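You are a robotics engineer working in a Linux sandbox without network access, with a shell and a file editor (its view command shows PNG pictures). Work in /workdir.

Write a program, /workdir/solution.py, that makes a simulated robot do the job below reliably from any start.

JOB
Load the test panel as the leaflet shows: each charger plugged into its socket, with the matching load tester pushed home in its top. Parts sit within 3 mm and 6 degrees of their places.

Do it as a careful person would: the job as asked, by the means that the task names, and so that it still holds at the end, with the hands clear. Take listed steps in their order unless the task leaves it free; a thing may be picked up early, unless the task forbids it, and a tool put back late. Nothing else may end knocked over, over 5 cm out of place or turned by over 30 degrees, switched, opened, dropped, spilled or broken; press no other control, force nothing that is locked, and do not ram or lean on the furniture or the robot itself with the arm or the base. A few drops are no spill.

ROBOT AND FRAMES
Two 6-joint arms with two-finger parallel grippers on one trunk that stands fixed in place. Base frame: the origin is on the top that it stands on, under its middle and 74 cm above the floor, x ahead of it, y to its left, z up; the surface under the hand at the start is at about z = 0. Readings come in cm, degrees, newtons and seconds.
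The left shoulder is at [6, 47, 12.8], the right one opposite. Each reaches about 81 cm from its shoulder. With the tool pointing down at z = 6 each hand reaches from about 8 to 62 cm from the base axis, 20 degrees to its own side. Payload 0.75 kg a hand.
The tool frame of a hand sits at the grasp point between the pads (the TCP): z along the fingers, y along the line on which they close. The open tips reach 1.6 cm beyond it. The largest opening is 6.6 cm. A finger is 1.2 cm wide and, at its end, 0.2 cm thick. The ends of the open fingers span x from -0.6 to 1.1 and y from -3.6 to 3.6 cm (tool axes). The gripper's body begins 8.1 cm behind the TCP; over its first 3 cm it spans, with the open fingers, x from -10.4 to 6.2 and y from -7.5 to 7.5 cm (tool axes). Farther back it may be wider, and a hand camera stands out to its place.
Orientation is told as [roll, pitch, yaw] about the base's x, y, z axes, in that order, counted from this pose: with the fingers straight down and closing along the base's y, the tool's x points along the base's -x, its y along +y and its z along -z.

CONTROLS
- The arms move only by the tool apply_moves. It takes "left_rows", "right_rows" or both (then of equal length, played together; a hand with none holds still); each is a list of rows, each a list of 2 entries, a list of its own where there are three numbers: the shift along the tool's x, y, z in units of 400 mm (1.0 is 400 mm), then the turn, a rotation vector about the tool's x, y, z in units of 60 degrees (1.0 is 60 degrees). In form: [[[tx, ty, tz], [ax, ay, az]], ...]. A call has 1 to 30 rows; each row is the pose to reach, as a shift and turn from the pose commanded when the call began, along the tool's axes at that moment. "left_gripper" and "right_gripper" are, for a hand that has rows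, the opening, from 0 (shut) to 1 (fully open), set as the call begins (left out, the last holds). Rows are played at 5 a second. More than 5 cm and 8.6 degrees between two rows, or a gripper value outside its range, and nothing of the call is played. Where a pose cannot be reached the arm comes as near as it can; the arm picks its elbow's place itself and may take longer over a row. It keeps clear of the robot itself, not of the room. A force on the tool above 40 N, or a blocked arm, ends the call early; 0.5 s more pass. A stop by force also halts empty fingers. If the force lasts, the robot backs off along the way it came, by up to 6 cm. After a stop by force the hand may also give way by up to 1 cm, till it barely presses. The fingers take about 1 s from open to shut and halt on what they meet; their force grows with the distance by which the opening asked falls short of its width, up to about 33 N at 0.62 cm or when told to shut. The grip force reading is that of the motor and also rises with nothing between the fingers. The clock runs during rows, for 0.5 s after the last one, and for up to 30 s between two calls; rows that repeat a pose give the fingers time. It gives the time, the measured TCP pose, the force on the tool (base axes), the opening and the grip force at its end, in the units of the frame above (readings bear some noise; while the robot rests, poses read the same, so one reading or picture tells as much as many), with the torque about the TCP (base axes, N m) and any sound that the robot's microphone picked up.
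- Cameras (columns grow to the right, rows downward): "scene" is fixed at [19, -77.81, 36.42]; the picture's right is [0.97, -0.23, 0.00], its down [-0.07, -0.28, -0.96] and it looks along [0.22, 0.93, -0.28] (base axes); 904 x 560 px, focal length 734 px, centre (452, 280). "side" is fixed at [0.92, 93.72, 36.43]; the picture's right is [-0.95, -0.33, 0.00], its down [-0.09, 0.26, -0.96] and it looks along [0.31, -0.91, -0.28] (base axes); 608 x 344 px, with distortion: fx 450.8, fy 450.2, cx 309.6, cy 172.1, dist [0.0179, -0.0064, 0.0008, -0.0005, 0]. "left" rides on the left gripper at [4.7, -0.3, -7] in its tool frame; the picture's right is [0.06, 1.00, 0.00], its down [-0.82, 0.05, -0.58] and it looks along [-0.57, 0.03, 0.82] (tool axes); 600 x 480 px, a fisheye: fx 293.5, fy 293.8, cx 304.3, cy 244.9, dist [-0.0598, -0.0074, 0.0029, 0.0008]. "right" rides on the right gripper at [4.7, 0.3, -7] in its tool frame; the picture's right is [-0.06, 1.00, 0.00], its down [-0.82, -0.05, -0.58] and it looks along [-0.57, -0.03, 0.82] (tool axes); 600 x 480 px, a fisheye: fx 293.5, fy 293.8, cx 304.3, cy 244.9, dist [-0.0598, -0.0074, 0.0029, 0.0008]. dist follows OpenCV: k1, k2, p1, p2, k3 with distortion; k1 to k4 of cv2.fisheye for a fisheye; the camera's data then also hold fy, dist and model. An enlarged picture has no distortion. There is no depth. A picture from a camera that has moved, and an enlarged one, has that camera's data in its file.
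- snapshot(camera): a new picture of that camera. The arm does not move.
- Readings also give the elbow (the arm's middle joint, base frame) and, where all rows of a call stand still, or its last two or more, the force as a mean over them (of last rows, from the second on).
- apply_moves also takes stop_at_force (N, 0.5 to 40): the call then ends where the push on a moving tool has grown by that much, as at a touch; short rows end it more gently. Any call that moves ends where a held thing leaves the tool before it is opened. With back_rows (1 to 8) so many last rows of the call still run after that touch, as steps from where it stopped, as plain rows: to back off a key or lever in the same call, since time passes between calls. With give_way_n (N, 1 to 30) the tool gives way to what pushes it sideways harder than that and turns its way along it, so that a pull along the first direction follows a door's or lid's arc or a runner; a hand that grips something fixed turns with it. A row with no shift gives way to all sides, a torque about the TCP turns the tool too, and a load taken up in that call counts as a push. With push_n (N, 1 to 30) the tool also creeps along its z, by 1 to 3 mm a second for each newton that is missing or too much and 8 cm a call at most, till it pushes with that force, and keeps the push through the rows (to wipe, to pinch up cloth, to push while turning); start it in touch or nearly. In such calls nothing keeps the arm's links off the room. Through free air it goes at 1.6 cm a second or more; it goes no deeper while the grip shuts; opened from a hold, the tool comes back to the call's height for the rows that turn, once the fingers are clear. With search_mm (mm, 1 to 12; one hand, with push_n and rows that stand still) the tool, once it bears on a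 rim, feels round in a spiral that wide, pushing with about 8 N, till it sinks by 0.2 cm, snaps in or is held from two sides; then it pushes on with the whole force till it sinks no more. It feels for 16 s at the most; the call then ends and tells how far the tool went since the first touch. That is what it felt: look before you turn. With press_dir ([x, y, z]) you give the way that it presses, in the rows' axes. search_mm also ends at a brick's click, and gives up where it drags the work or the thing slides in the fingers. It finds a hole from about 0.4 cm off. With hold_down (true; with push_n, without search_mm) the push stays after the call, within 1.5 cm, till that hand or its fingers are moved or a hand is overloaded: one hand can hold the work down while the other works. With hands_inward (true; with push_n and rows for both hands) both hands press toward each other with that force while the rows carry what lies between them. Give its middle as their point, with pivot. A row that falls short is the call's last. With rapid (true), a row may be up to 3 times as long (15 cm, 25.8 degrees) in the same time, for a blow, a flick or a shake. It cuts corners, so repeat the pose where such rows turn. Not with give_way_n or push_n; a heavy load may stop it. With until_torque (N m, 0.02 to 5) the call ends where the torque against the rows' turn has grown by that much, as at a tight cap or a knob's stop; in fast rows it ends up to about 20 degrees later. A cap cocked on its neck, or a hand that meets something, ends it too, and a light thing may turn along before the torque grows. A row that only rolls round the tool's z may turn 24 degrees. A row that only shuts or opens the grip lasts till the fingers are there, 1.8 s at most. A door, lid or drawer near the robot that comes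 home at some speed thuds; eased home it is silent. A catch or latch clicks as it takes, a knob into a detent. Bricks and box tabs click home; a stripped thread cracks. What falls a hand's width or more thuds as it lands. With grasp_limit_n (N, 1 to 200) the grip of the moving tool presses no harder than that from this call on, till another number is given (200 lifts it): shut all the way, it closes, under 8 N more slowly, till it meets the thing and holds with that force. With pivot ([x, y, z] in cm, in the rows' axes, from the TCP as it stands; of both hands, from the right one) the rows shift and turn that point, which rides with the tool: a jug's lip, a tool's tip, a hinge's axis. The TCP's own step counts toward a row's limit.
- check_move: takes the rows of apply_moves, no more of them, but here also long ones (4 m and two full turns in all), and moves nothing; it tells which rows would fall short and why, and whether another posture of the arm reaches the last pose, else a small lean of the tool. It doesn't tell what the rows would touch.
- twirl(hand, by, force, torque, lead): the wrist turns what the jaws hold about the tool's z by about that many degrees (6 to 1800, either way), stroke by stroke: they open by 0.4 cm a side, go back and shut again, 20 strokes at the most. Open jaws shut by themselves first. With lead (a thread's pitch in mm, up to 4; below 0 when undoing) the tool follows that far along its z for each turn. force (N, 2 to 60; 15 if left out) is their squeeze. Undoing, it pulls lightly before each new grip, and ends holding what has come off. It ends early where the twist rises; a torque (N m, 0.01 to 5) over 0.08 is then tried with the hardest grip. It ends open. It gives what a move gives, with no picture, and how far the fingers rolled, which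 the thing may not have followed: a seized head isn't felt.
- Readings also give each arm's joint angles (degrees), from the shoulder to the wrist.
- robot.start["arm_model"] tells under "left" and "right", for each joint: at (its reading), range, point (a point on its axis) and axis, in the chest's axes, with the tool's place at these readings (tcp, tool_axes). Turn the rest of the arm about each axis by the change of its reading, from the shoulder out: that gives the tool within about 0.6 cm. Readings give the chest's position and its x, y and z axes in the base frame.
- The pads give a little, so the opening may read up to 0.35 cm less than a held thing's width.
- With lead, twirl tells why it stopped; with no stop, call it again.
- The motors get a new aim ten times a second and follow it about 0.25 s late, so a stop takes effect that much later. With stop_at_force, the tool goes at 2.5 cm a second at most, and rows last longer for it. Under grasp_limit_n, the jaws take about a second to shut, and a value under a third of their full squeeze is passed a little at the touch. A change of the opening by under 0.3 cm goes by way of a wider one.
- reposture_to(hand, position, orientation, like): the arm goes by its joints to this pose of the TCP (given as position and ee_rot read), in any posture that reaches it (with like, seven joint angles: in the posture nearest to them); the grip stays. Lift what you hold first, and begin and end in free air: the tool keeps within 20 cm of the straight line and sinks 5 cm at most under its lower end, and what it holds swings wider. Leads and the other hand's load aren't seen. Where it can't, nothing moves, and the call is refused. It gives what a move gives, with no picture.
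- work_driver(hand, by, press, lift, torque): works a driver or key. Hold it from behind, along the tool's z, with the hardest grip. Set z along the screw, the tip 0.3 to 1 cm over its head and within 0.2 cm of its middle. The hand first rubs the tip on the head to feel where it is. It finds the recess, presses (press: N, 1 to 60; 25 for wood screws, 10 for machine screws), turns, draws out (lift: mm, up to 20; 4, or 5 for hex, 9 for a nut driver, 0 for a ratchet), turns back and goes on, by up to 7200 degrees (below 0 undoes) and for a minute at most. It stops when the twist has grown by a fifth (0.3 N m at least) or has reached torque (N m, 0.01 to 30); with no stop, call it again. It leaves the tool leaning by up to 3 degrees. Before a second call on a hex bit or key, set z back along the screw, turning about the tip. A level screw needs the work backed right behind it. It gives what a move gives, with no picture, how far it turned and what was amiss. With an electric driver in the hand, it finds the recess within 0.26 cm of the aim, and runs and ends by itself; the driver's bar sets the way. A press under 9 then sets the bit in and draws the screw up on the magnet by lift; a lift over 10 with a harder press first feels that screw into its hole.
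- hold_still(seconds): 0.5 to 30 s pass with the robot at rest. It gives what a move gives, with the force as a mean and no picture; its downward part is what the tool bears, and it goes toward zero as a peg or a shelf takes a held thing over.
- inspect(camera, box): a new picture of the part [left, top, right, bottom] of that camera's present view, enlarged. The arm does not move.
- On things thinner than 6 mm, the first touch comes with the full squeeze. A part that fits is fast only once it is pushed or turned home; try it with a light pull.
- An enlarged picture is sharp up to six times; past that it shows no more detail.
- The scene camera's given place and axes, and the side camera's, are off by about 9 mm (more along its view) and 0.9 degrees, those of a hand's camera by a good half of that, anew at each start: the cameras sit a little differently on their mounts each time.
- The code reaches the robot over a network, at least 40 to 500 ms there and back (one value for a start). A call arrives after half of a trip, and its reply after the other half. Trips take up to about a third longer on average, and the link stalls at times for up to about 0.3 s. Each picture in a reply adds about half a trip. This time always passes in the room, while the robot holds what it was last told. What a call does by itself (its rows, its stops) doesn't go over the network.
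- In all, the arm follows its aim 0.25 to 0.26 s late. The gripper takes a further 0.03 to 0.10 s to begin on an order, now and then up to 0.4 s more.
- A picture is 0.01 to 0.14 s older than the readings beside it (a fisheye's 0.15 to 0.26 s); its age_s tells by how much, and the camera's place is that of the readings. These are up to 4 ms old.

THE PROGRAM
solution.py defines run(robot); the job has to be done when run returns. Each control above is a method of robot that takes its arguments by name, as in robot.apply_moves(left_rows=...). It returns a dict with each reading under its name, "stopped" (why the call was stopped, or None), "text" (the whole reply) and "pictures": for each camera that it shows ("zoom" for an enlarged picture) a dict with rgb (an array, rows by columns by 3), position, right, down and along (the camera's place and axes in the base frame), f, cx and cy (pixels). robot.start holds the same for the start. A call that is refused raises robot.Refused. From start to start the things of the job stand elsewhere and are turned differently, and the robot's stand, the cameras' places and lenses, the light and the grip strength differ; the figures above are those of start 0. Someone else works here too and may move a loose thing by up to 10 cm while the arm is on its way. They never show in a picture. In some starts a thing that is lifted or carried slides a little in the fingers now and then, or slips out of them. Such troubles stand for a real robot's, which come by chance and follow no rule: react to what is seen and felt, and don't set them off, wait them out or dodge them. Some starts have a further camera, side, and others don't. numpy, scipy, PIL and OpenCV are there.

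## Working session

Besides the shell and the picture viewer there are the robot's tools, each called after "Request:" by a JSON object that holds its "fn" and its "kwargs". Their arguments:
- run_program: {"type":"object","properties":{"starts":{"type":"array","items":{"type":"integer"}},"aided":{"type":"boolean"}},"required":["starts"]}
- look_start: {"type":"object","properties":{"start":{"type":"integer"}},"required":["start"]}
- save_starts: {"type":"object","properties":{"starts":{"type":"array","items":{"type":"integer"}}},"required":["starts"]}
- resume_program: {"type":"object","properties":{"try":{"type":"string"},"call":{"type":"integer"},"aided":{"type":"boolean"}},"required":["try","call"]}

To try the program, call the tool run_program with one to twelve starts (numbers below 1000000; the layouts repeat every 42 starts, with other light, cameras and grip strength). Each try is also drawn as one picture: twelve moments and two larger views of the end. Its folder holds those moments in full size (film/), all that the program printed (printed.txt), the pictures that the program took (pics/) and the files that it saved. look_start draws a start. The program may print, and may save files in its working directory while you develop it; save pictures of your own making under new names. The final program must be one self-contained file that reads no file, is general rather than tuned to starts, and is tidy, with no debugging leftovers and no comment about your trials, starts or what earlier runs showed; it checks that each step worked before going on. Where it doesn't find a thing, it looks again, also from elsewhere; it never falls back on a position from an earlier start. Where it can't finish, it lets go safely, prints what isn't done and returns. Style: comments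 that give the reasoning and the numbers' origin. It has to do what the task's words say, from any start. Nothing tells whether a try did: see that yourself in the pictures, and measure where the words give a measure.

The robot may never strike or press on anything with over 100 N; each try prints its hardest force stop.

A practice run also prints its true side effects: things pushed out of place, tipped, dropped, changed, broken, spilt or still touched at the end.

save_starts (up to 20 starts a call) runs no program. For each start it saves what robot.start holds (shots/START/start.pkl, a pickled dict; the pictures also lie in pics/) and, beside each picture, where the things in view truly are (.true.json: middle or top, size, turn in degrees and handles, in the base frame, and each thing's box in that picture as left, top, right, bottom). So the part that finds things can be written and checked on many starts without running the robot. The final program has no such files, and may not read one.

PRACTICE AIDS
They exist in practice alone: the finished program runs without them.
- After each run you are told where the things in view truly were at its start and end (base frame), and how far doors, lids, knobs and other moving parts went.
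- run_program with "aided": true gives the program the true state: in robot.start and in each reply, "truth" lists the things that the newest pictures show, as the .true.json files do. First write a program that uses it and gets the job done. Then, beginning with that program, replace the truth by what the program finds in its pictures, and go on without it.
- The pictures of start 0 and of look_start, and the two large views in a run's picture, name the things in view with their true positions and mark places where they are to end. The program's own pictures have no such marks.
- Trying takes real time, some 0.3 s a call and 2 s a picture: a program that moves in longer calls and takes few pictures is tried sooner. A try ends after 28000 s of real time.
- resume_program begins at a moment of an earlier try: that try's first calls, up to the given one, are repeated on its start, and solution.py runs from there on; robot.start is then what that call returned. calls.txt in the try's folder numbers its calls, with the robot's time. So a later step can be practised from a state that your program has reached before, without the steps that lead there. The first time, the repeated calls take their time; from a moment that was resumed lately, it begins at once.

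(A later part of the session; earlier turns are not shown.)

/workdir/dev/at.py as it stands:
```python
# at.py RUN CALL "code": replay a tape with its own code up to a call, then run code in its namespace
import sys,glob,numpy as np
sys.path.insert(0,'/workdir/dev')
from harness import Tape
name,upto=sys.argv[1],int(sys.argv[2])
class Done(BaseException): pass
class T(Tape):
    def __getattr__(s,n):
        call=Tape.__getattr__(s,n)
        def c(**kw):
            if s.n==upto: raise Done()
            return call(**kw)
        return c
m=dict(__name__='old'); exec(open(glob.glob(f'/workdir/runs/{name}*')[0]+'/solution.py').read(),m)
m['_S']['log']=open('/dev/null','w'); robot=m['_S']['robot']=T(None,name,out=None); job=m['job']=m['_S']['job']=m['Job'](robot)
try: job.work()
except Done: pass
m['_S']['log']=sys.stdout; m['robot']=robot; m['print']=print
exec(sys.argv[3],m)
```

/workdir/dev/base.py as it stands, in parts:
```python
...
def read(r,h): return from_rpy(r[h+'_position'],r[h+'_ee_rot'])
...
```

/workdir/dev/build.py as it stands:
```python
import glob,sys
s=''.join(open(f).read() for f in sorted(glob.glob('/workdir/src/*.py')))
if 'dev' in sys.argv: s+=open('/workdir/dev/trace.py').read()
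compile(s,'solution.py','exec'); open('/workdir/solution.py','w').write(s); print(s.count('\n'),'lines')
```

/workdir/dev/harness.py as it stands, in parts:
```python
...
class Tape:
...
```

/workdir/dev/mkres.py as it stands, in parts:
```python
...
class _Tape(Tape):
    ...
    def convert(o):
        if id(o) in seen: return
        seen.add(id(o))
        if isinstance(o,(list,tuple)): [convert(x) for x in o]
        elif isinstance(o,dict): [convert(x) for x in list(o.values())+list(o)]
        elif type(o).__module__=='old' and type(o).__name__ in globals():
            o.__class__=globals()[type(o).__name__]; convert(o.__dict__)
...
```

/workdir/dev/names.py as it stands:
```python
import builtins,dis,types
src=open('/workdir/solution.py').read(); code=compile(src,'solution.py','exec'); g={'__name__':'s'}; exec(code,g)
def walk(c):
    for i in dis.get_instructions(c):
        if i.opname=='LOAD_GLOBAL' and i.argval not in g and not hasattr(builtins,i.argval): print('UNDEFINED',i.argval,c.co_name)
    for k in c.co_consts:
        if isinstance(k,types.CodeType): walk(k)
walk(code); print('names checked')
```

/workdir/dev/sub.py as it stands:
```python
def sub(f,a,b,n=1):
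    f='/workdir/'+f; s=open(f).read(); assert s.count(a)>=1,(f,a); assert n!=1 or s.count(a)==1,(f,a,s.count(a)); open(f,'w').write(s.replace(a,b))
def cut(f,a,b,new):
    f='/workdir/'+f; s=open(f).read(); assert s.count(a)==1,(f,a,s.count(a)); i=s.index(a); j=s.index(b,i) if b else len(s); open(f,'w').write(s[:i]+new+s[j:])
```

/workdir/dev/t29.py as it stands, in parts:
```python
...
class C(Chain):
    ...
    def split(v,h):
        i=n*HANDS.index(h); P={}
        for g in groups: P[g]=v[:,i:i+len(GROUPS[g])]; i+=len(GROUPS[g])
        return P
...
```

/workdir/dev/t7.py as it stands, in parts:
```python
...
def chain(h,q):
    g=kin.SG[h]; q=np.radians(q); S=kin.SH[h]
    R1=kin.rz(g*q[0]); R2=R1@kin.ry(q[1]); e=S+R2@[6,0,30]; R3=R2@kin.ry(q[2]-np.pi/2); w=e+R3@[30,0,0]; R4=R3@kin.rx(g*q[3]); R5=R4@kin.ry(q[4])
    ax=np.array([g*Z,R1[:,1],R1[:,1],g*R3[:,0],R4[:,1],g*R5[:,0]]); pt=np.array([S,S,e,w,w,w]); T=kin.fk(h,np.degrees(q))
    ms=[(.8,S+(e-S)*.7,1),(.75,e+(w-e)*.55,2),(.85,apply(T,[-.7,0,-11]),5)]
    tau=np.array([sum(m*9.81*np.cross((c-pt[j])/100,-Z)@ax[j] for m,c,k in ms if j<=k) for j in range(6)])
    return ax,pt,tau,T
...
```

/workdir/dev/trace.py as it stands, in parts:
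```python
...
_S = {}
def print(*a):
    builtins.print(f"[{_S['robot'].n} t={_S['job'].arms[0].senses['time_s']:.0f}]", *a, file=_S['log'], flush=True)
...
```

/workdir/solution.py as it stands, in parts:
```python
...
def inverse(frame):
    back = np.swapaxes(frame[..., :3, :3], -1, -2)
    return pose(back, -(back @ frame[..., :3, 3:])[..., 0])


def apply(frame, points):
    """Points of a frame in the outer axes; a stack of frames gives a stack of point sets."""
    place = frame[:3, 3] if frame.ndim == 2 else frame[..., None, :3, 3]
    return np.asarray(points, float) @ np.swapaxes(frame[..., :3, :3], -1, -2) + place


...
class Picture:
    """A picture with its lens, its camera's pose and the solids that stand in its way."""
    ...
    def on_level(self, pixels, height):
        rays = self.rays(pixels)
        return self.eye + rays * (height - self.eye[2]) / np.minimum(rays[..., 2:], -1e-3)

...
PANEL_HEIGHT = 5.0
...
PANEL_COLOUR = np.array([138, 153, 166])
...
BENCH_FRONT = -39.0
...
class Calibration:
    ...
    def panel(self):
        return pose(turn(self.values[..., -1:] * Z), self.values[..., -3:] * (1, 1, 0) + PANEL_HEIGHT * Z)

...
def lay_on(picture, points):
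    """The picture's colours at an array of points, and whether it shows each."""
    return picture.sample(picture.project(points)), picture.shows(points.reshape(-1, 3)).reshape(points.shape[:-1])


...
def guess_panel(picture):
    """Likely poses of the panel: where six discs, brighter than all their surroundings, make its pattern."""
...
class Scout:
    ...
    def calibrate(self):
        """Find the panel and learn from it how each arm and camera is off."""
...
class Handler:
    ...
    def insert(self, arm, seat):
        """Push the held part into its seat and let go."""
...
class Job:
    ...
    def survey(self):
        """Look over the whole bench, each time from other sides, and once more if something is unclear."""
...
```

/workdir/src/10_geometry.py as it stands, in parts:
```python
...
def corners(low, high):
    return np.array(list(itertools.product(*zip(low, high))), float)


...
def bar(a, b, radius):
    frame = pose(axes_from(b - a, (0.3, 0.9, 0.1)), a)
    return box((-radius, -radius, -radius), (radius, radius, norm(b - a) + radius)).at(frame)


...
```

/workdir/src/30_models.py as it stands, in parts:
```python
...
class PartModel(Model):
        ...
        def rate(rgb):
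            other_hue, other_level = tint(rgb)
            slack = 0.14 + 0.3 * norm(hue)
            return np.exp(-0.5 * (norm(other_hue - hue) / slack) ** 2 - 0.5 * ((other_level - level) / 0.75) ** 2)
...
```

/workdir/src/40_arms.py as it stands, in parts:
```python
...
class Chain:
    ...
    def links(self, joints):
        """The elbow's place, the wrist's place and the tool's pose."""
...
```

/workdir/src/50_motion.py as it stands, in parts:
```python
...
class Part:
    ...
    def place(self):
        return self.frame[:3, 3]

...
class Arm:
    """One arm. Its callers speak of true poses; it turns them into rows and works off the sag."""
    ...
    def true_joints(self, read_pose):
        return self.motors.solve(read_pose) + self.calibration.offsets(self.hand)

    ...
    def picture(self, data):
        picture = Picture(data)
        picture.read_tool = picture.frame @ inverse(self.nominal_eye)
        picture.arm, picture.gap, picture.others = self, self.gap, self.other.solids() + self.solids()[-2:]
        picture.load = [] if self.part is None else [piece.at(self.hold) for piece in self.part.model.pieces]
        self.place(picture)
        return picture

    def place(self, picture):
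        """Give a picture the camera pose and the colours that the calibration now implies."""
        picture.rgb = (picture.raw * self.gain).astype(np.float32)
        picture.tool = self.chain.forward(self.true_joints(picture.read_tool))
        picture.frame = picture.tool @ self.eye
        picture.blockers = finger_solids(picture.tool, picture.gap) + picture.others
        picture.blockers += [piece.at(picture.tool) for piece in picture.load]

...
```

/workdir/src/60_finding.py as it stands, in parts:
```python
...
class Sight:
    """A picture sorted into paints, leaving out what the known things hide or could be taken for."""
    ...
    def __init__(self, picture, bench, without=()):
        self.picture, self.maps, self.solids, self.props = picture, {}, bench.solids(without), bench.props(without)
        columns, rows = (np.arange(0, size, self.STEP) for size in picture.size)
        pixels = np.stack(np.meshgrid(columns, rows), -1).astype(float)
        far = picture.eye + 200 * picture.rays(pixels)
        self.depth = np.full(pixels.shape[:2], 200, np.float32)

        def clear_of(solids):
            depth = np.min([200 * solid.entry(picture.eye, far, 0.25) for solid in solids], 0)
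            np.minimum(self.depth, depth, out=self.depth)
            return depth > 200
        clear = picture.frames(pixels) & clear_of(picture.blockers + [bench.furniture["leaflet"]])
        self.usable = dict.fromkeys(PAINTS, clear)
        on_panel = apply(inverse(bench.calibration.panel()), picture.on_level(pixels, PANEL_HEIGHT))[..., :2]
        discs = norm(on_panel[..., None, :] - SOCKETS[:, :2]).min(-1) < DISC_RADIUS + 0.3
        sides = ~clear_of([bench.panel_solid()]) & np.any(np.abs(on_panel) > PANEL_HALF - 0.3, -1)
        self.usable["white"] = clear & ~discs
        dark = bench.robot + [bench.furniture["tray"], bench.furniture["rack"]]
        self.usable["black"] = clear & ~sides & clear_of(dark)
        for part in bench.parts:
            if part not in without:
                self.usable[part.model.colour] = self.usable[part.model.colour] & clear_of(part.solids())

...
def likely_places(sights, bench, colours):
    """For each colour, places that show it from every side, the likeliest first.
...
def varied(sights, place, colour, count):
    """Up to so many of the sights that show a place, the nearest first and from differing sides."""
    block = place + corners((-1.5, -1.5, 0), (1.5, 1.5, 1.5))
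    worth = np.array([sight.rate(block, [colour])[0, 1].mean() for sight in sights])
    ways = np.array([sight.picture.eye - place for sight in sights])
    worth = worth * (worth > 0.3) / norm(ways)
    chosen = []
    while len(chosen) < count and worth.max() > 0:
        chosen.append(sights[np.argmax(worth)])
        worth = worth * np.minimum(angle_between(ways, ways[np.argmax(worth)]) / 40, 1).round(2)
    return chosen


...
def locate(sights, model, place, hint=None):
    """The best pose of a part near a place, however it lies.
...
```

View /tmp/m.png

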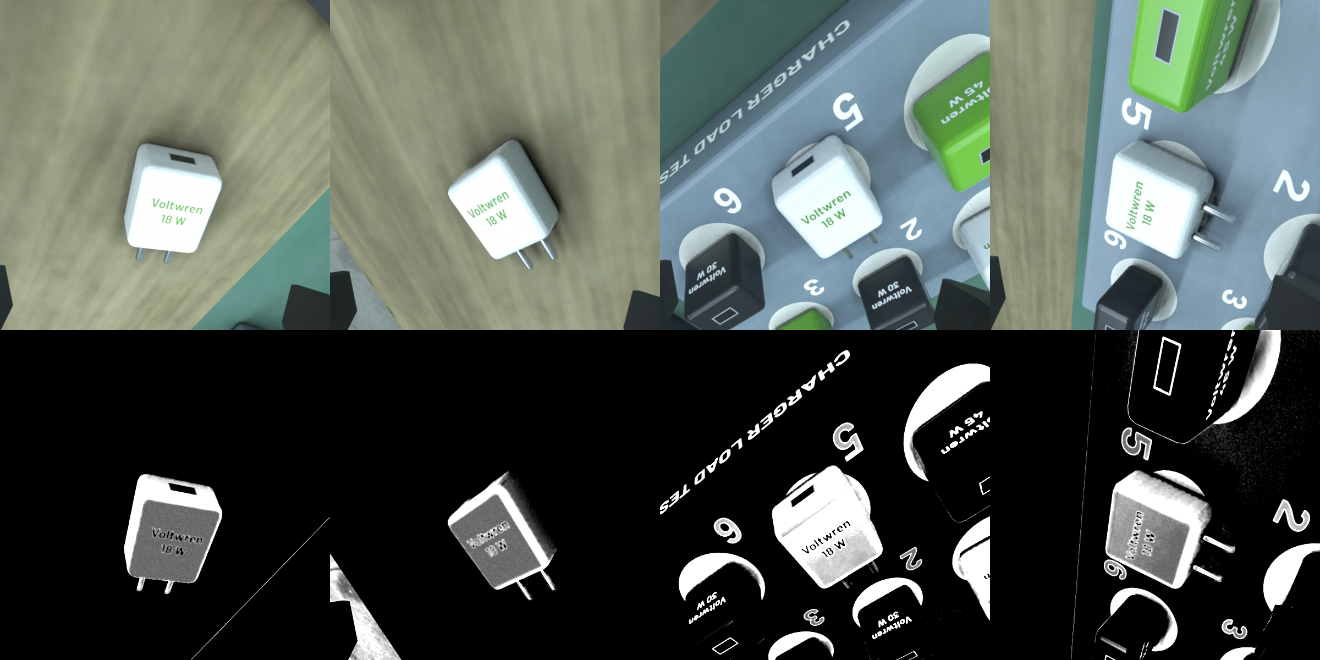

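```bash
cd /workdir; cat runs/057_start655582/pics/379_zoom.json; echo; cat runs/057_start655582/pics/396_left.json; echo; cat > /tmp/q.py <<'E'
import pickle, json, glob, time
from PIL import Image
D='/workdir/runs/057_start655582/pics/'
def load(name):
    d=json.load(open(D+name+'.json')); d['rgb']=np.array(Image.open(D+name+'.png').convert('RGB')); return d
def pic(name,arm):
    p=arm.picture(load(name)); j=arm.true_joints(p.read_tool); e,w,t=arm.chain.links(j)
    p.gap=6.6; p.others=[bar(arm.chain.shoulder,e,3.5),bar(e,w,3.2)]; arm.place(p); return p
part=[p for p in job.bench.parts if p.socket is None and p.model.colour=='white'][0]
print(part.place)
old_place=Arm.place
def new_place(self,p):
    old_place(self,p); p.rgb=np.minimum(p.rgb,255*self.gain.min()).astype(np.float32)
L,R=job.arms
for label,fn in (('old',old_place),('new',new_place)):
    Arm.place=fn
    sights=[Sight(pic(f'{n}_zoom',L),job.bench,without=[part]) for n in (379,381,383,385,387)]
    block = part.place + corners((-1.5, -1.5, 0), (1.5, 1.5, 1.5))
    print(label,'worth',[round(float(s.rate(block,['white'])[0,1].mean()),2) for s in sights])
    for k in (2,3,5):
        f=locate(sights[:k],part.model,part.place,part.frame); print(label,k,len(varied(sights[:k],part.place,'white',6)),f.frame[:3,3],round(f.merit,2),round(f.lead,1),_S['sil'])
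    names=sorted(x[len(D):-4] for x in glob.glob(D+'*t.png'))
    parts=job.bench.parts; job.bench.parts=[p for p in parts if p.socket is not None]
    for lo,hi in ((390,413),(390,475),(483,506)):
        sights=[Sight(pic(n,L if 'left' in n else R),job.bench) for n in names if lo<=int(n[:3])<=hi]
        places=likely_places(sights,job.bench,['white'])[0]; print(label,'survey',lo,hi,len(sights),places)
        f=locate(sights,part.model,part.place); print('   at true place',len(varied(sights,part.place,'white',6)),f.frame[:3,3],round(f.merit,2),round(f.lead,1),_S['sil'])
    job.bench.parts=parts
E
time python3 dev/at.py 059_start655582 414 "$(cat /tmp/q.py)"
```

```text
{"position": [9.27, 9.32, 26.08], "right": [0.4494, 0.8811, 0.147], "down": [0.39, -0.3417, 0.855], "along": [0.8037, -0.3269, -0.4972], "f": 726.6, "cx": 311.8, "cy": 661.8, "age_s": 0.189}
{"position": [37.08, 14.55, 38.5], "right": [-0.8206, 0.437, -0.3683], "down": [0.3946, 0.8994, 0.1882], "along": [0.4135, 0.0091, -0.9104], "f": 293.5, "cx": 304.3, "cy": 244.9, "fy": 293.8, "dist": [-0.0598, -0.0074, 0.0029, 0.0008], "model": "fisheye", "age_s": 0.186}
[22.97  5.77  6.32]
old worth [0.36, 0.36, 0.1, 0.5, 0.44]
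old 2 2 [22.85  5.86  6.42] 0.33 2.8 [ 7.76 17.34]
old 3 2 [22.85  5.86  6.42] 0.33 2.8 [ 7.76 17.34]
old 5 4 [22.84  5.85  6.38] 0.37 3.9 [15.68 36.22]
old survey 390 413 11 [array([-10.86,  37.2 ,   1.8 ]), array([-10.86, -22.3 ,   1.8 ]), array([-10.86,  18.3 ,   1.8 ]), array([-10.86,  60.3 ,   1.8 ]), array([-10.86,  23.9 ,   1.8 ])]
   at true place 3 [22.81  5.85  6.42] 0.38 2.7 [15.6  31.45]
old survey 390 475 26 [array([-10.86,  16.2 ,   1.8 ]), array([-10.86, -17.4 ,   1.8 ]), array([-10.86, -22.3 ,   1.8 ]), array([-10.86,  57.5 ,   1.8 ]), array([-11.56,  -2.7 ,   1.8 ])]
   at true place 6 [22.79  5.89  6.39] 0.49 4.3 [39.09 66.05]
old survey 483 506 11 [array([-10.86, -37.  ,   2.9 ]), array([-10.86, -23.  ,   1.8 ]), array([-10.86, -30.  ,   2.9 ]), array([-10.86,  19.7 ,   2.9 ]), array([-10.86,  35.8 ,   2.9 ])]
   at true place 6 [22.85  5.88  6.41] 0.43 4.0 [30.83 61.08]
new worth [0.36, 0.36, 0.1, 0.5, 0.44]
new 2 2 [22.85  5.86  6.4 ] 0.66 2.8 [13.82 17.21]
new 3 2 [22.85  5.86  6.4 ] 0.66 2.8 [13.82 17.21]
new 5 4 [22.84  5.85  6.38] 0.63 4.0 [29.07 36.16]
new survey 390 413 11 [array([23.44,  5.  ,  8.4 ]), array([-10.86,  37.2 ,   1.8 ]), array([-10.86, -22.3 ,   1.8 ]), array([-10.86,  18.3 ,   1.8 ]), array([-10.86,  60.3 ,   1.8 ])]
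   at true place 3 [22.81  5.85  6.43] 0.58 2.7 [27.55 31.58]
new survey 390 475 26 [array([24.14,  6.4 ,  7.3 ]), array([-10.86,  16.2 ,   1.8 ]), array([-10.86, -17.4 ,   1.8 ]), array([-10.86, -22.3 ,   1.8 ]), array([-10.86,  57.5 ,   1.8 ])]
   at true place 6 [22.79  5.89  6.41] 0.57 3.9 [57.22 66.48]
new survey 483 506 11 [array([23.44,  5.7 ,  8.4 ]), array([-10.86, -37.  ,   2.9 ]), array([-10.86, -23.  ,   1.8 ]), array([-10.86, -30.  ,   2.9 ]), array([-10.86,  19.7 ,   2.9 ])]
   at true place 6 [22.85  5.88  6.43] 0.61 4.3 [52.74 61.61]
real	2m8.161s
user	2m23.605s
sys	0m2.815s
```

```bash
cd /workdir; cat > /tmp/e.py <<'E'
exec(open('/workdir/dev/sub.py').read())
sub('src/50_motion.py','''        picture.rgb = (picture.raw * self.gain).astype(np.float32)
''','''        # All three channels get the same ceiling; else the gain would tint whatever is overexposed.
        picture.rgb = np.minimum(picture.raw * self.gain, 255 * self.gain.min()).astype(np.float32)
''')
sub('src/60_finding.py','''        self.usable["white"] = clear & ~discs
''','''        on_bench = apply(to_panel, picture.on_level(pixels, 0))[..., 0] > BENCH_FRONT  # the floor beyond is grey
        self.usable["white"] = clear & on_bench & ~discs
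''')
sub('src/60_finding.py','''        on_panel = apply(inverse(bench.calibration.panel()), picture.on_level(pixels, PANEL_HEIGHT))[..., :2]
''','''        to_panel = inverse(bench.calibration.panel())
        on_panel = apply(to_panel, picture.on_level(pixels, PANEL_HEIGHT))[..., :2]
''')
sub('src/60_finding.py','''clear & ~sides & clear_of(dark)''','''clear & on_bench & ~sides & clear_of(dark)''')
sub('src/60_finding.py','''worth * (worth > 0.3)''','''worth * (worth > 0.2)''')
E
python3 /tmp/e.py; python3 dev/build.py; python3 dev/names.py; awk 'length>120' solution.py; ls shots | wc -l
```

```text
2294 lines
names checked
46
```

Request:
{"fn": "save_starts", "kwargs": {"starts": [300001,300002,300003,300004,300005,300006,300007,300008,300009,300010,300011,300012,300013,300014,300015,300016,300017,300018,300019,300020]}}

```text
shots/300001: start.pkl, pics/000_scene.true.json, pics/000_right.true.json, pics/000_left.true.json, pics/000_side.true.json
shots/300002: start.pkl, pics/000_scene.true.json, pics/000_right.true.json, pics/000_left.true.json, pics/000_side.true.json
shots/300003: start.pkl, pics/000_scene.true.json, pics/000_right.true.json, pics/000_left.true.json, pics/000_side.true.json
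shots/300004: start.pkl, pics/000_scene.true.json, pics/000_right.true.json, pics/000_left.true.json, pics/000_side.true.json
shots/300005: start.pkl, pics/000_scene.true.json, pics/000_right.true.json, pics/000_left.true.json, pics/000_side.true.json
shots/300006: start.pkl, pics/000_scene.true.json, pics/000_right.true.json, pics/000_left.true.json, pics/000_side.true.json
shots/300007: start.pkl, pics/000_scene.true.json, pics/000_right.true.json, pics/000_left.true.json, pics/000_side.true.json
shots/300008: start.pkl, pics/000_scene.true.json, pics/000_right.true.json, pics/000_left.true.json, pics/000_side.true.json
shots/300009: start.pkl, pics/000_scene.true.json, pics/000_right.true.json, pics/000_left.true.json, pics/000_side.true.json
shots/300010: start.pkl, pics/000_scene.true.json, pics/000_right.true.json, pics/000_left.true.json, pics/000_side.true.json
shots/300011: start.pkl, pics/000_scene.true.json, pics/000_right.true.json, pics/000_left.true.json, pics/000_side.true.json
shots/300012: start.pkl, pics/000_scene.true.json, pics/000_right.true.json, pics/000_left.true.json, pics/000_side.true.json
shots/300013: start.pkl, pics/000_scene.true.json, pics/000_right.true.json, pics/000_left.true.json, pics/000_side.true.json
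shots/300014: start.pkl, pics/000_scene.true.json, pics/000_right.true.json, pics/000_left.true.json, pics/000_side.true.json
shots/300015: start.pkl, pics/000_scene.true.json, pics/000_right.true.json, pics/000_left.true.json, pics/000_side.true.json
shots/300016: start.pkl, pics/000_scene.true.json, pics/000_right.true.json, pics/000_left.true.json, pics/000_side.true.json
shots/300017: start.pkl, pics/000_scene.true.json, pics/000_right.true.json, pics/000_left.true.json, pics/000_side.true.json
shots/300018: start.pkl, pics/000_scene.true.json, pics/000_right.true.json, pics/000_left.true.json, pics/000_side.true.json
shots/300019: start.pkl, pics/000_scene.true.json, pics/000_right.true.json, pics/000_left.true.json, pics/000_side.true.json
shots/300020: start.pkl, pics/000_scene.true.json, pics/000_right.true.json, pics/000_left.true.json, pics/000_side.true.json
```

```bash
cd /workdir; ls shots/300001 shots/300001/pics; cat shots/300001/pics/000_left.true.json | head -c 900
```

```text
shots/300001:
pics
start.pkl

shots/300001/pics:
000_left.json
000_left.png
000_left.true.json
000_right.json
000_right.png
000_right.true.json
000_scene.json
000_scene.png
000_scene.true.json
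000_side.json
000_side.png
000_side.true.json
{"time_s": 0.0, "things": [{"name": "white fast charger", "centre": [25.4, 14.9, 1.4], "size": [4.4, 2.8, 6.9], "yaw": 122.0, "tilt": 90, "foot_top_z": [0.0, 2.8], "box": [318, -1, 389, 71]}, {"name": "yellow load tester", "centre": [40.6, -40.8, 3.8], "size": [2.2, 1.3, 6.1], "yaw": -90.0, "tilt": 0, "foot_top_z": [0.7, 6.8], "box": [-1, 199, 11, 220]}, {"name": "black fast charger", "centre": [15.1, 3.7, 1.4], "size": [4.4, 2.8, 6.9], "yaw": -115.0, "tilt": 90, "foot_top_z": [0.0, 2.8], "box": [187, -60, 267, -14]}, {"name": "red load tester", "centre": [40.6, -30.2, 3.8], "size": [2.2, 1.3, 6.1], "yaw": -90.0, "tilt": 0, "foot_top_z": [0.7, 6.8], "box": [15, 193, 38, 217]}, {"name": "green fast charger", "centre": [50.7, 16.7, 1.4], "size": [4.4, 2.8, 6.9], "yaw": 125.0, "tilt": 90, "foot_top_z": [0.0, 2.8], "box": [322, 224, 372, 277]}, {"name": "blue load tester", "centre": [40.6, -
```

```bash
cd /workdir; cat > dev/w1.py <<'E'
import glob,json,sys,numpy as np
from PIL import Image
exec(open('/workdir/solution.py').read())
cv2.setNumThreads(1)
seen={}
for d in sorted(glob.glob('runs/*')):
    seen[d.split('start')[1]]=seen.get(d.split('start')[1]) or (d if len(glob.glob(d+'/pics/0[0-3]*t.png'))>10 else None)
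out=[]
for s,d in seen.items():
    if not d: continue
    for hand in ('left','right'):
        cols=[]
        for f in sorted(glob.glob(d+f'/pics/0[0-3]*_{hand}.png'))[2:4]:
            j=json.load(open(f[:-4]+'.json')); j['rgb']=np.array(Image.open(f).convert('RGB')); p=Picture(j)
            g=guess_panel(p)[0]; c,ok=lay_on(p,apply(g,np.outer(np.arange(-11,12),Y))); cols.append(c[ok])
        if cols:
            c=np.median(np.concatenate(cols),0); out.append((s,hand,*c))
json.dump([(a,b,*map(float,c)) for a,b,*c in out],open('/tmp/gains.json','w'))
c=np.array([o[2:] for o in out]); g=PANEL_COLOUR/c
print(len(c))
for name,v in (('level',g.mean(1)),('R/B',np.log(g[:,0]/g[:,2])),('G/RB',np.log(g[:,1]/np.sqrt(g[:,0]*g[:,2]))),('panelB',c[:,2])):
    o=np.argsort(v); print(name,np.percentile(v,[0,5,25,50,75,95,100]).round(2),[(out[i][0],out[i][1][0],round(v[i],2)) for i in [*o[:4],*o[-4:]]])
E
time python3 dev/w1.py
```

```text
98
level [0.72 0.8  0.9  0.98 1.05 1.13 1.56] [('867683', 'r', np.float64(0.72)), ('262198', 'l', np.float64(0.75)), ('655582', 'l', np.float64(0.78)), ('641683', 'r', np.float64(0.79)), ('289', 'l', np.float64(1.17)), ('352382', 'l', np.float64(1.22)), ('622667', 'l', np.float64(1.33)), ('330', 'l', np.float64(1.56))]
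R/B [-0.15 -0.09 -0.04  0.01  0.05  0.12  0.16] [('262198', 'r', np.float64(-0.15)), ('641683', 'l', np.float64(-0.13)), ('286', 'r', np.float64(-0.11)), ('512515', 'l', np.float64(-0.11)), ('655582', 'r', np.float64(0.13)), ('141203', 'l', np.float64(0.14)), ('893989', 'l', np.float64(0.15)), ('291', 'l', np.float64(0.16))]
G/RB [-0.05 -0.04 -0.03 -0.02 -0.01  0.    0.03] [('254941', 'r', np.float64(-0.05)), ('893989', 'l', np.float64(-0.04)), ('278', 'l', np.float64(-0.04)), ('809250', 'l', np.float64(-0.04)), ('130378', 'r', np.float64(0.01)), ('291', 'l', np.float64(0.01)), ('216705', 'l', np.float64(0.01)), ('641683', 'l', np.float64(0.03))]
panelB [104.72 144.06 158.96 168.37 183.74 204.02 224.1 ] [('330', 'l', np.float32(104.72)), ('622667', 'l', np.float32(121.95)), ('352382', 'l', np.float32(131.16)), ('845802', 'l', np.float32(142.0)), ('641683', 'r', np.float32(212.42)), ('262198', 'l', np.float32(215.48)), ('867683', 'r', np.float32(221.48)), ('655582', 'l', np.float32(224.1))]
real	0m11.346s
user	0m10.712s
sys	0m0.259s
```

```bash
cd /workdir; md5sum solution.py; python3 dev/names.py; diff <(cat src/*.py) solution.py && echo same-as-src; diff bak/10/clean_solution.py solution.py
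```

```text
1462f298a0d79e9b9603f377850d2c52  solution.py
names checked
same-as-src
1117c1117,1118
<         picture.rgb = (picture.raw * self.gain).astype(np.float32)
---
>         # All three channels get the same ceiling; else the gain would tint whatever is overexposed.
>         picture.rgb = np.minimum(picture.raw * self.gain, 255 * self.gain.min()).astype(np.float32)
1257c1258,1259
<         on_panel = apply(inverse(bench.calibration.panel()), picture.on_level(pixels, PANEL_HEIGHT))[..., :2]
---
>         to_panel = inverse(bench.calibration.panel())
>         on_panel = apply(to_panel, picture.on_level(pixels, PANEL_HEIGHT))[..., :2]
1260c1262,1263
<         self.usable["white"] = clear & ~discs
---
>         on_bench = apply(to_panel, picture.on_level(pixels, 0))[..., 0] > BENCH_FRONT  # the floor beyond is grey
>         self.usable["white"] = clear & on_bench & ~discs
1262c1265
<         self.usable["black"] = clear & ~sides & clear_of(dark)
---
>         self.usable["black"] = clear & on_bench & ~sides & clear_of(dark)
1319c1322
<     worth = worth * (worth > 0.3) / norm(ways)
---
>     worth = worth * (worth > 0.2) / norm(ways)
```

```bash
cd /workdir; mkdir -p bak/11 && cp -r src bak/11/ && cp solution.py bak/11/clean_solution.py; cat > dev/w2.py <<'E'
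# replay a tape with today's code and exaggerated light, as far as the calls agree
import sys,glob,numpy as np
sys.path.insert(0,'/workdir/dev')
from harness import Tape
name,level,cast=sys.argv[1],float(sys.argv[2]),float(sys.argv[3])
code=''.join(open(f).read() for f in sorted(glob.glob('/workdir/src/*.py')))+open('/workdir/dev/trace.py').read()
def make(robot,log):
    m=dict(__name__='x'); exec(code,m); m['_S'].update(log=log,robot=robot); m['_S']['job']=m['Job'](robot); return m,m['_S']['job']
robot=Tape(None,name,out=None); del robot.old[140:]
m,job=make(robot,open('/dev/null','w')); job.scout.calibrate()
gains={a.hand:a.gain*level*np.exp(np.array([-.5,0,.5])*cast) for a in job.arms}
for call,kw,r in robot.old:
    for cam,p in (r.get('pictures') or {}).items() if isinstance(r,dict) else ():
        hand=kw.get('camera',cam)
        if hand in gains:
            raw=p['rgb'].astype(float); raw=raw*np.where(raw.min(-1,keepdims=True)>250,1.1,1)
            p['rgb']=np.clip(raw*gains[hand],0,255).astype(np.uint8)
robot.n=0
print('==',name,level,cast,flush=True)
m,job=make(robot,sys.stdout)
loc=m['locate']; res=[]
def locate(s,model,place,hint=None):
    f=loc(s,model,place,hint); res.append(f'{model.colour[:3]}{f.merit:.2f}/{f.lead:.0f}'); return f
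m['locate']=locate
try:
    job.scout.calibrate(); job.survey()
except BaseException as e: print('ended',type(e).__name__,e)
print('  layout',job.layout and ''.join(l['charger'].colour[0]+l['tester'].colour[0]+' ' for l in job.layout),' '.join(res))
E
(for t in 052_start216705 052_start72221 052_start893989 049_start40756 059_start655582; do for c in "1.42 0.18" "1.42 -0.18" "0.72 0.18" "0.72 -0.18"; do nice -n 19 python3 dev/w2.py $t $c; done; done > /tmp/w2.txt 2>&1 &) ; sleep 1
```

```text
(no output)
```

Request:
{"fn": "run_program", "kwargs": {"starts": [655582,195985,125636,742197,955180]}}

```text
start 655582: the program ran to its end; ended at 889 s after 459 calls; force stops 0; side effects: none; picture: runs/061_start655582/film.png
truly, at the start (base frame, cm): white fast charger middle [44.0, 34.8, 1.4], turned -162.0 degrees; yellow load tester middle [35.6, -25.8, 3.8], turned -90.0 degrees; black fast charger middle [31.2, 49.6, 1.4], turned -58.0 degrees; red load tester middle [35.6, -15.2, 3.8], turned -90.0 degrees; green fast charger middle [42.9, 10.6, 1.4], turned -11.0 degrees; blue load tester middle [35.6, -20.5, 3.8], turned -90.0 degrees; green fast charger middle [42.1, 49.3, 1.4], turned 2.0 degrees; blue load tester middle [28.4, -20.5, 3.8], turned -90.0 degrees; white fast charger middle [5.9, 25.8, 1.4], turned -163.0 degrees; yellow load tester middle [28.4, -25.8, 3.8], turned -90.0 degrees; black fast charger middle [45.7, 19.9, 1.4], turned 59.0 degrees; red load tester middle [28.4, -15.2, 3.8], turned -90.0 degrees; leaflet middle [59.6, 12.4, 13.3], turned -90.0 degrees
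truly, at the end (base frame, cm): white fast charger middle [32.5, 14.0, 6.6], turned 90.0 degrees; yellow load tester middle [23.5, 6.1, 12.2], turned -91.0 degrees; black fast charger middle [32.5, 6.0, 6.6], turned 90.0 degrees; red load tester middle [23.5, -2.0, 12.2], turned -90.0 degrees; green fast charger middle [23.5, 14.0, 6.6], turned 90.0 degrees; blue load tester middle [23.5, 14.1, 12.2], turned -91.0 degrees; green fast charger middle [32.5, -2.0, 6.6], turned 90.0 degrees; blue load tester middle [32.6, -2.0, 12.2], turned 89.0 degrees; white fast charger middle [23.5, 6.0, 6.6], turned 90.0 degrees; yellow load tester middle [32.5, 14.2, 12.2], turned 89.0 degrees; black fast charger middle [23.5, -2.0, 6.6], turned 90.0 degrees; red load tester middle [32.5, 6.2, 12.2], turned 90.0 degrees
The panel is loaded.

start 195985: the program ran to its end; ended at 781 s after 379 calls; force stops 0; side effects: none; picture: runs/061_start195985/film.png
truly, at the start (base frame, cm): white fast charger middle [7.1, 16.5, 1.4], turned -109.0 degrees; yellow load tester middle [35.6, -25.8, 3.8], turned -90.0 degrees; black fast charger middle [41.7, 19.8, 1.4], turned 135.0 degrees; red load tester middle [35.6, -15.2, 3.8], turned -90.0 degrees; green fast charger middle [43.4, 38.8, 1.4], turned 93.0 degrees; blue load tester middle [35.6, -20.5, 3.8], turned -90.0 degrees; green fast charger middle [47.3, 31.0, 1.4], turned 165.0 degrees; blue load tester middle [28.4, -20.5, 3.8], turned -90.0 degrees; white fast charger middle [44.5, 1.3, 1.4], turned 56.0 degrees; yellow load tester middle [28.4, -25.8, 3.8], turned -90.0 degrees; black fast charger middle [46.3, 46.2, 1.4], turned -110.0 degrees; red load tester middle [28.4, -15.2, 3.8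], turned -90.0 degrees; leaflet middle [62.4, -0.7, 13.3], turned -91.0 degrees
truly, at the end (base frame, cm): white fast charger middle [32.5, 14.0, 6.6], turned 90.0 degrees; yellow load tester middle [32.5, 14.2, 12.2], turned -90.0 degrees; black fast charger middle [32.5, 6.0, 6.6], turned 90.0 degrees; red load tester middle [32.5, 6.0, 12.2], turned -90.0 degrees; green fast charger middle [23.5, 14.0, 6.6], turned 90.0 degrees; blue load tester middle [32.5, -2.1, 12.2], turned -90.0 degrees; green fast charger middle [32.5, -2.0, 6.6], turned 90.0 degrees; blue load tester middle [23.5, 13.9, 12.2], turned -90.0 degrees; white fast charger middle [23.5, 6.0, 6.6], turned 90.0 degrees; yellow load tester middle [23.5, 6.0, 12.2], turned -90.0 degrees; black fast charger middle [23.5, -2.0, 6.6], turned 90.0 degrees; red load tester middle [23.5, -2.0, 12.2], turned 90.0 degrees
The panel is loaded.

start 125636: the program ran to its end; ended at 1072 s after 473 calls; force stops 0; side effects: none; picture: runs/061_start125636/film.png
truly, at the start (base frame, cm): white fast charger middle [20.0, 33.6, 1.4], turned -55.0 degrees; yellow load tester middle [40.6, -30.8, 3.8], turned -90.0 degrees; black fast charger middle [19.1, 17.7, 1.4], turned 86.0 degrees; red load tester middle [40.6, -20.2, 3.8], turned -90.0 degrees; green fast charger middle [47.9, 11.9, 1.4], turned -119.0 degrees; blue load tester middle [40.6, -25.5, 3.8], turned -90.0 degrees; green fast charger middle [49.4, 2.5, 1.4], turned 66.0 degrees; blue load tester middle [33.4, -25.5, 3.8], turned -90.0 degrees; white fast charger middle [46.3, 21.0, 1.4], turned 6.0 degrees; yellow load tester middle [33.4, -30.8, 3.8], turned -90.0 degrees; black fast charger middle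 [55.9, 27.9, 1.4], turned -41.0 degrees; red load tester middle [33.4, -20.2, 3.8], turned -90.0 degrees; leaflet middle [66.2, 0.4, 13.3], turned -87.0 degrees
truly, at the end (base frame, cm): white fast charger middle [37.5, 9.0, 6.6], turned 90.0 degrees; yellow load tester middle [37.5, 8.9, 12.2], turned -90.0 degrees; black fast charger middle [28.5, -7.0, 6.6], turned 90.0 degrees; red load tester middle [37.5, 1.0, 12.2], turned -91.0 degrees; green fast charger middle [28.5, 9.0, 6.6], turned 90.0 degrees; blue load tester middle [28.5, 9.0, 12.3], turned -90.0 degrees; green fast charger middle [37.5, -7.0, 6.6], turned 90.0 degrees; blue load tester middle [37.5, -7.0, 12.2], turned 90.0 degrees; white fast charger middle [28.5, 1.0, 6.6], turned 90.0 degrees; yellow load tester middle [28.5, 1.0, 12.2], turned 90.0 degrees; black fast charger middle [37.5, 1.0, 6.6], turned 90.0 degrees; red load tester middle [28.5, -7.0, 12.2], turned 90.0 degrees
Setback: the black charger is no longer where it was
Setback: the black charger is not where it was
The panel is loaded.

start 742197: the program ran to its end; ended at 704 s after 395 calls; force stops 0; side effects: none; picture: runs/061_start742197/film.png
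truly, at the start (base frame, cm): white fast charger middle [38.6, 50.6, 1.4], turned 150.0 degrees; yellow load tester middle [40.6, -25.8, 3.8], turned -90.0 degrees; black fast charger middle [12.9, 24.4, 1.4], turned -95.0 degrees; red load tester middle [40.6, -15.2, 3.8], turned -90.0 degrees; green fast charger middle [17.4, 37.1, 1.4], turned -147.0 degrees; blue load tester middle [40.6, -20.5, 3.8], turned -90.0 degrees; green fast charger middle [22.2, 23.8, 1.4], turned 135.0 degrees; blue load tester middle [33.4, -20.5, 3.8], turned -90.0 degrees; white fast charger middle [48.1, 16.7, 1.4], turned 51.0 degrees; yellow load tester middle [33.4, -25.8, 3.8], turned -90.0 degrees; black fast charger middle [58.5, 34.0, 1.4], turned -122.0 degrees; red load tester middle [33.4, -15.2, 3.8], turned -90.0 degrees; leaflet middle [64.2, 6.1, 13.3], turned -88.0 degrees
truly, at the end (base frame, cm): white fast charger middle [37.5, 14.0, 6.6], turned 90.0 degrees; yellow load tester middle [37.5, 14.0, 12.2], turned -90.0 degrees; black fast charger middle [28.5, -2.0, 6.6], turned 90.0 degrees; red load tester middle [37.5, 6.0, 12.2], turned -91.0 degrees; green fast charger middle [28.5, 14.0, 6.6], turned 90.0 degrees; blue load tester middle [37.5, -2.1, 12.2], turned -90.0 degrees; green fast charger middle [37.5, -2.0, 6.6], turned 90.0 degrees; blue load tester middle [28.5, 14.1, 12.2], turned -90.0 degrees; white fast charger middle [28.5, 6.0, 6.6], turned 90.0 degrees; yellow load tester middle [28.5, 6.1, 12.2], turned -90.0 degrees; black fast charger middle [37.5, 6.0, 6.6], turned 90.0 degrees; red load tester middle [28.5, -2.0, 12.2], turned -90.0 degrees
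The panel is loaded.

start 955180: the program ran to its end; ended at 888 s after 443 calls; force stops 0; side effects: none; picture: runs/061_start955180/film.png
truly, at the start (base frame, cm): white fast charger middle [41.3, 30.4, 1.4], turned 161.0 degrees; yellow load tester middle [35.6, -30.8, 3.8], turned -90.0 degrees; black fast charger middle [31.4, 43.4, 1.4], turned -99.0 degrees; red load tester middle [35.6, -20.2, 3.8], turned -90.0 degrees; green fast charger middle [44.2, -7.6, 1.4], turned 24.0 degrees; blue load tester middle [35.6, -25.5, 3.8], turned -90.0 degrees; green fast charger middle [45.3, 4.3, 1.4], turned -28.0 degrees; blue load tester middle [28.4, -25.5, 3.8], turned -90.0 degrees; white fast charger middle [12.4, 16.4, 1.4], turned -148.0 degrees; yellow load tester middle [28.4, -30.8, 3.8], turned -90.0 degrees; black fast charger middle [11.8, 34.3, 1.4], turned 7.0 degrees; red load tester middle [28.4, -20.2, 3.8], turned -90.0 degrees; leaflet middle [61.5, 10.9, 13.3], turned -87.0 degrees
truly, at the end (base frame, cm): white fast charger middle [23.5, 1.0, 6.6], turned -90.0 degrees; yellow load tester middle [23.5, 1.1, 12.2], turned -90.0 degrees; black fast charger middle [23.5, -7.0, 6.6], turned 90.0 degrees; red load tester middle [23.5, -6.9, 12.2], turned -90.0 degrees; green fast charger middle [32.5, -7.0, 6.6], turned 90.0 degrees; blue load tester middle [23.5, 9.0, 12.2], turned -90.0 degrees; green fast charger middle [23.5, 9.0, 6.6], turned 90.0 degrees; blue load tester middle [32.5, -7.0, 12.2], turned 90.0 degrees; white fast charger middle [32.5, 9.0, 6.6], turned 90.0 degrees; yellow load tester middle [32.5, 9.1, 12.2], turned 90.0 degrees; black fast charger middle [32.5, 1.0, 6.6], turned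 90.0 degrees; red load tester middle [32.5, 1.0, 12.2], turned -90.0 degrees
The panel is loaded.
```

```bash
cd /workdir; tail -n 30 runs/060_*/printed.txt; cut -c1-260 /tmp/w2.txt
```

```text
== 052_start216705 1.42 0.18
ended SystemExit tape diverged at 17: apply_moves vs snapshot
  layout None 
== 052_start216705 1.42 -0.18
ended SystemExit tape diverged at 17: apply_moves vs snapshot
  layout None 
== 052_start216705 0.72 0.18
[54 t=118] parts True 27 ['gre[37.8 33.3  1.3]', 'gre[32.7 31.1  1.3]', 'bla[43.  -5.6  1.4]', 'bla[13.8 33.4  1.4]', 'whi[45.3 24.5  1.3]', 'whi[22.7 23.8  1.4]']
  layout wy br gb gb wy br  gre0.67/4 gre0.68/4 bla0.62/5 bla0.67/4 whi0.76/4 whi0.77/5 yel0.73/4 yel0.69/4 red0.66/3 red0.67/2 blu0.63/2 blu0.61/3
== 052_start216705 0.72 -0.18
[54 t=118] parts True 27 ['gre[37.8 33.3  1.3]', 'gre[32.7 31.1  1.4]', 'bla[43.  -5.6  1.3]', 'bla[13.8 33.4  1.4]', 'whi[45.3 24.5  1.3]', 'whi[22.7 23.8  1.4]']
  layout wy br gb gb wy br  gre0.66/4 gre0.68/4 bla0.63/5 bla0.67/3 whi0.76/4 whi0.77/5 yel0.73/4 yel0.70/4 red0.66/3 red0.67/2 blu0.63/2 blu0.61/3
== 052_start72221 1.42 0.18
ended SystemExit tape diverged at 32: apply_moves vs snapshot
  layout None 
== 052_start72221 1.42 -0.18
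ended SystemExit tape diverged at 17: apply_moves vs snapshot
  layout None 
== 052_start72221 0.72 0.18
[54 t=113] parts True 31 ['gre[53.4 33.5  2.1]', 'gre[47.3 -0.3  1.3]', 'bla[45.1 15.1  1.3]', 'bla[24.  45.8  1.4]', 'whi[24.2 40.   1.4]', 'whi[56.6 41.9  1.4]']
  layout wy br gb gb wy br  gre0.70/3 gre0.66/4 bla0.62/2 bla0.56/3 whi0.75/3 whi0.78/3 yel0.75/4 yel0.73/4 red0.74/4 red0.71/4 blu0.65/3 blu0.68/4
== 052_start72221 0.72 -0.18
[54 t=113] parts True 31 ['gre[53.4 33.5  2.1]', 'gre[47.3 -0.3  1.3]', 'bla[45.1 15.1  1.3]', 'bla[24.  45.8  1.4]', 'whi[24.2 40.   1.4]', 'whi[56.6 41.9  1.4]']
  layout wy br gb gb wy br  gre0.70/3 gre0.66/4 bla0.61/1 bla0.55/3 whi0.74/3 whi0.78/3 yel0.75/4 yel0.73/4 red0.74/4 red0.72/4 blu0.65/3 blu0.68/4
== 052_start893989 1.42 0.18
ended SystemExit tape diverged at 17: apply_moves vs snapshot
  layout None 
== 052_start893989 1.42 -0.18
ended SystemExit tape diverged at 17: apply_moves vs snapshot
  layout None 
== 052_start893989 0.72 0.18
[55 t=124] parts True 24 ['gre[49.6 36.7  1.4]', 'gre[48.4 24.   1.4]', 'bla[42.  47.9  1.2]', 'bla[14.9 33.3  1.5]', 'whi[20.  47.4  1.4]', 'whi[18.2 21.9  1.4]']
  layout wy br gb gb wy br  gre0.66/4 gre0.70/5 bla0.56/3 bla0.71/5 whi0.76/4 whi0.74/3 yel0.79/4 yel0.75/4 red0.74/4 red0.72/3 blu0.69/4 blu0.67/4
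== 052_start893989 0.72 -0.18
[55 t=124] parts True 24 ['gre[49.6 36.7  1.4]', 'gre[48.4 24.   1.4]', 'bla[42.  47.9  1.2]', 'bla[14.9 33.3  1.5]', 'whi[20.  47.4  1.4]', 'whi[18.2 21.9  1.4]']
  layout wy br gb gb wy br  gre0.66/4 gre0.70/5 bla0.56/3 bla0.71/5 whi0.76/4 whi0.74/3 yel0.79/4 yel0.74/4 red0.73/4 red0.73/3 blu0.68/4 blu0.66/3
== 049_start40756 1.42 0.18
[54 t=127] parts True 40 ['gre[44.9 -8.4  1.3]', 'gre[45.1  3.4  1.3]', 'bla[30.5 43.5  1.3]', 'bla[12.1 33.3  1.5]', 'whi[41.7 31.3  1.4]', 'whi[12.  17.1  1.4]']
  layout wy br gb gb wy br  gre0.64/4 gre0.66/5 bla0.57/5 bla0.60/1 whi0.77/5 whi0.70/4 yel0.77/5 yel0.77/4 red0.68/3 red0.71/2 blu0.62/3 blu0.66/3
== 049_start40756 1.42 -0.18
ended SystemExit tape diverged at 32: apply_moves vs snapshot
  layout None 
== 049_start40756 0.72 0.18
ended SystemExit tape diverged at 56: inspect vs apply_moves
  layout wy br gb gb wy br  gre0.64/5 gre0.67/5 bla0.59/5 bla0.60/1 bla0.37/0 bla0.37/1 bla0.50/0 whi0.77/5 whi0.71/4 yel0.76/4 yel0.77/4 red0.66/3 red0.66/3 blu0.65/2 blu0.61/3
== 049_start40756 0.72 -0.18
[54 t=127] parts True 28 ['gre[44.9 -8.4  1.4]', 'gre[45.1  3.5  1.3]', 'bla[30.5 43.6  1.4]', 'bla[12.1 33.3  1.6]', 'whi[41.7 31.4  1.4]', 'whi[12.  17.2  1.4]']
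  layout wy br gb gb wy br  gre0.64/5 gre0.67/5 bla0.59/5 bla0.60/1 whi0.77/5 whi0.70/4 yel0.76/4 yel0.77/4 red0.66/3 red0.66/3 blu0.65/2 blu0.61/3
== 059_start655582 1.42 0.18
[55 t=127] parts True 49 ['gre[41.8 48.   1.2]', 'gre[42.1  9.3  1.3]', 'bla[46.  19.   1.2]', 'bla[30.  48.7  1.3]', 'whi[43.2 35.2  1.4]', 'whi[ 5.  26.5  1.5]']
  layout wy br gb gb wy br  gre0.65/4 gre0.61/5 bla0.61/5 bla0.54/3 whi0.77/5 whi0.67/3 yel0.65/4 yel0.66/4 red0.74/4 red0.71/3 blu0.69/4 blu0.66/3
== 059_start655582 1.42 -0.18
ended SystemExit tape diverged at 35: apply_moves vs snapshot
  layout None 
== 059_start655582 0.72 0.18
[55 t=127] parts True 33 ['gre[41.8 48.   1.3]', 'gre[42.1  9.3  1.3]', 'bla[46.  19.   1.2]', 'bla[30.  48.8  1.3]', 'whi[43.2 35.3  1.4]', 'whi[ 5.  26.6  1.4]']
  layout wy br gb gb wy br  gre0.64/4 gre0.62/5 bla0.62/5 bla0.54/3 whi0.76/5 whi0.52/3 yel0.71/5 yel0.74/4 red0.69/3 red0.70/4 blu0.67/3 blu0.62/2
== 059_start655582 0.72 -0.18
[55 t=127] parts True 33 ['gre[41.8 48.   1.3]', 'gre[42.1  9.3  1.3]', 'bla[46.  19.   1.2]', 'bla[30.  48.8  1.3]', 'whi[43.2 35.3  1.4]', 'whi[ 5.  26.5  1.4]']
  layout wy br gb gb wy br  gre0.64/4 gre0.62/5 bla0.62/5 bla0.53/2 whi0.76/5 whi0.55/4 yel0.72/4 yel0.74/4 red0.69/3 red0.69/4 blu0.67/3 blu0.62/2tail: cannot open 'runs/060_*/printed.txt' for reading: No such file or directory
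```

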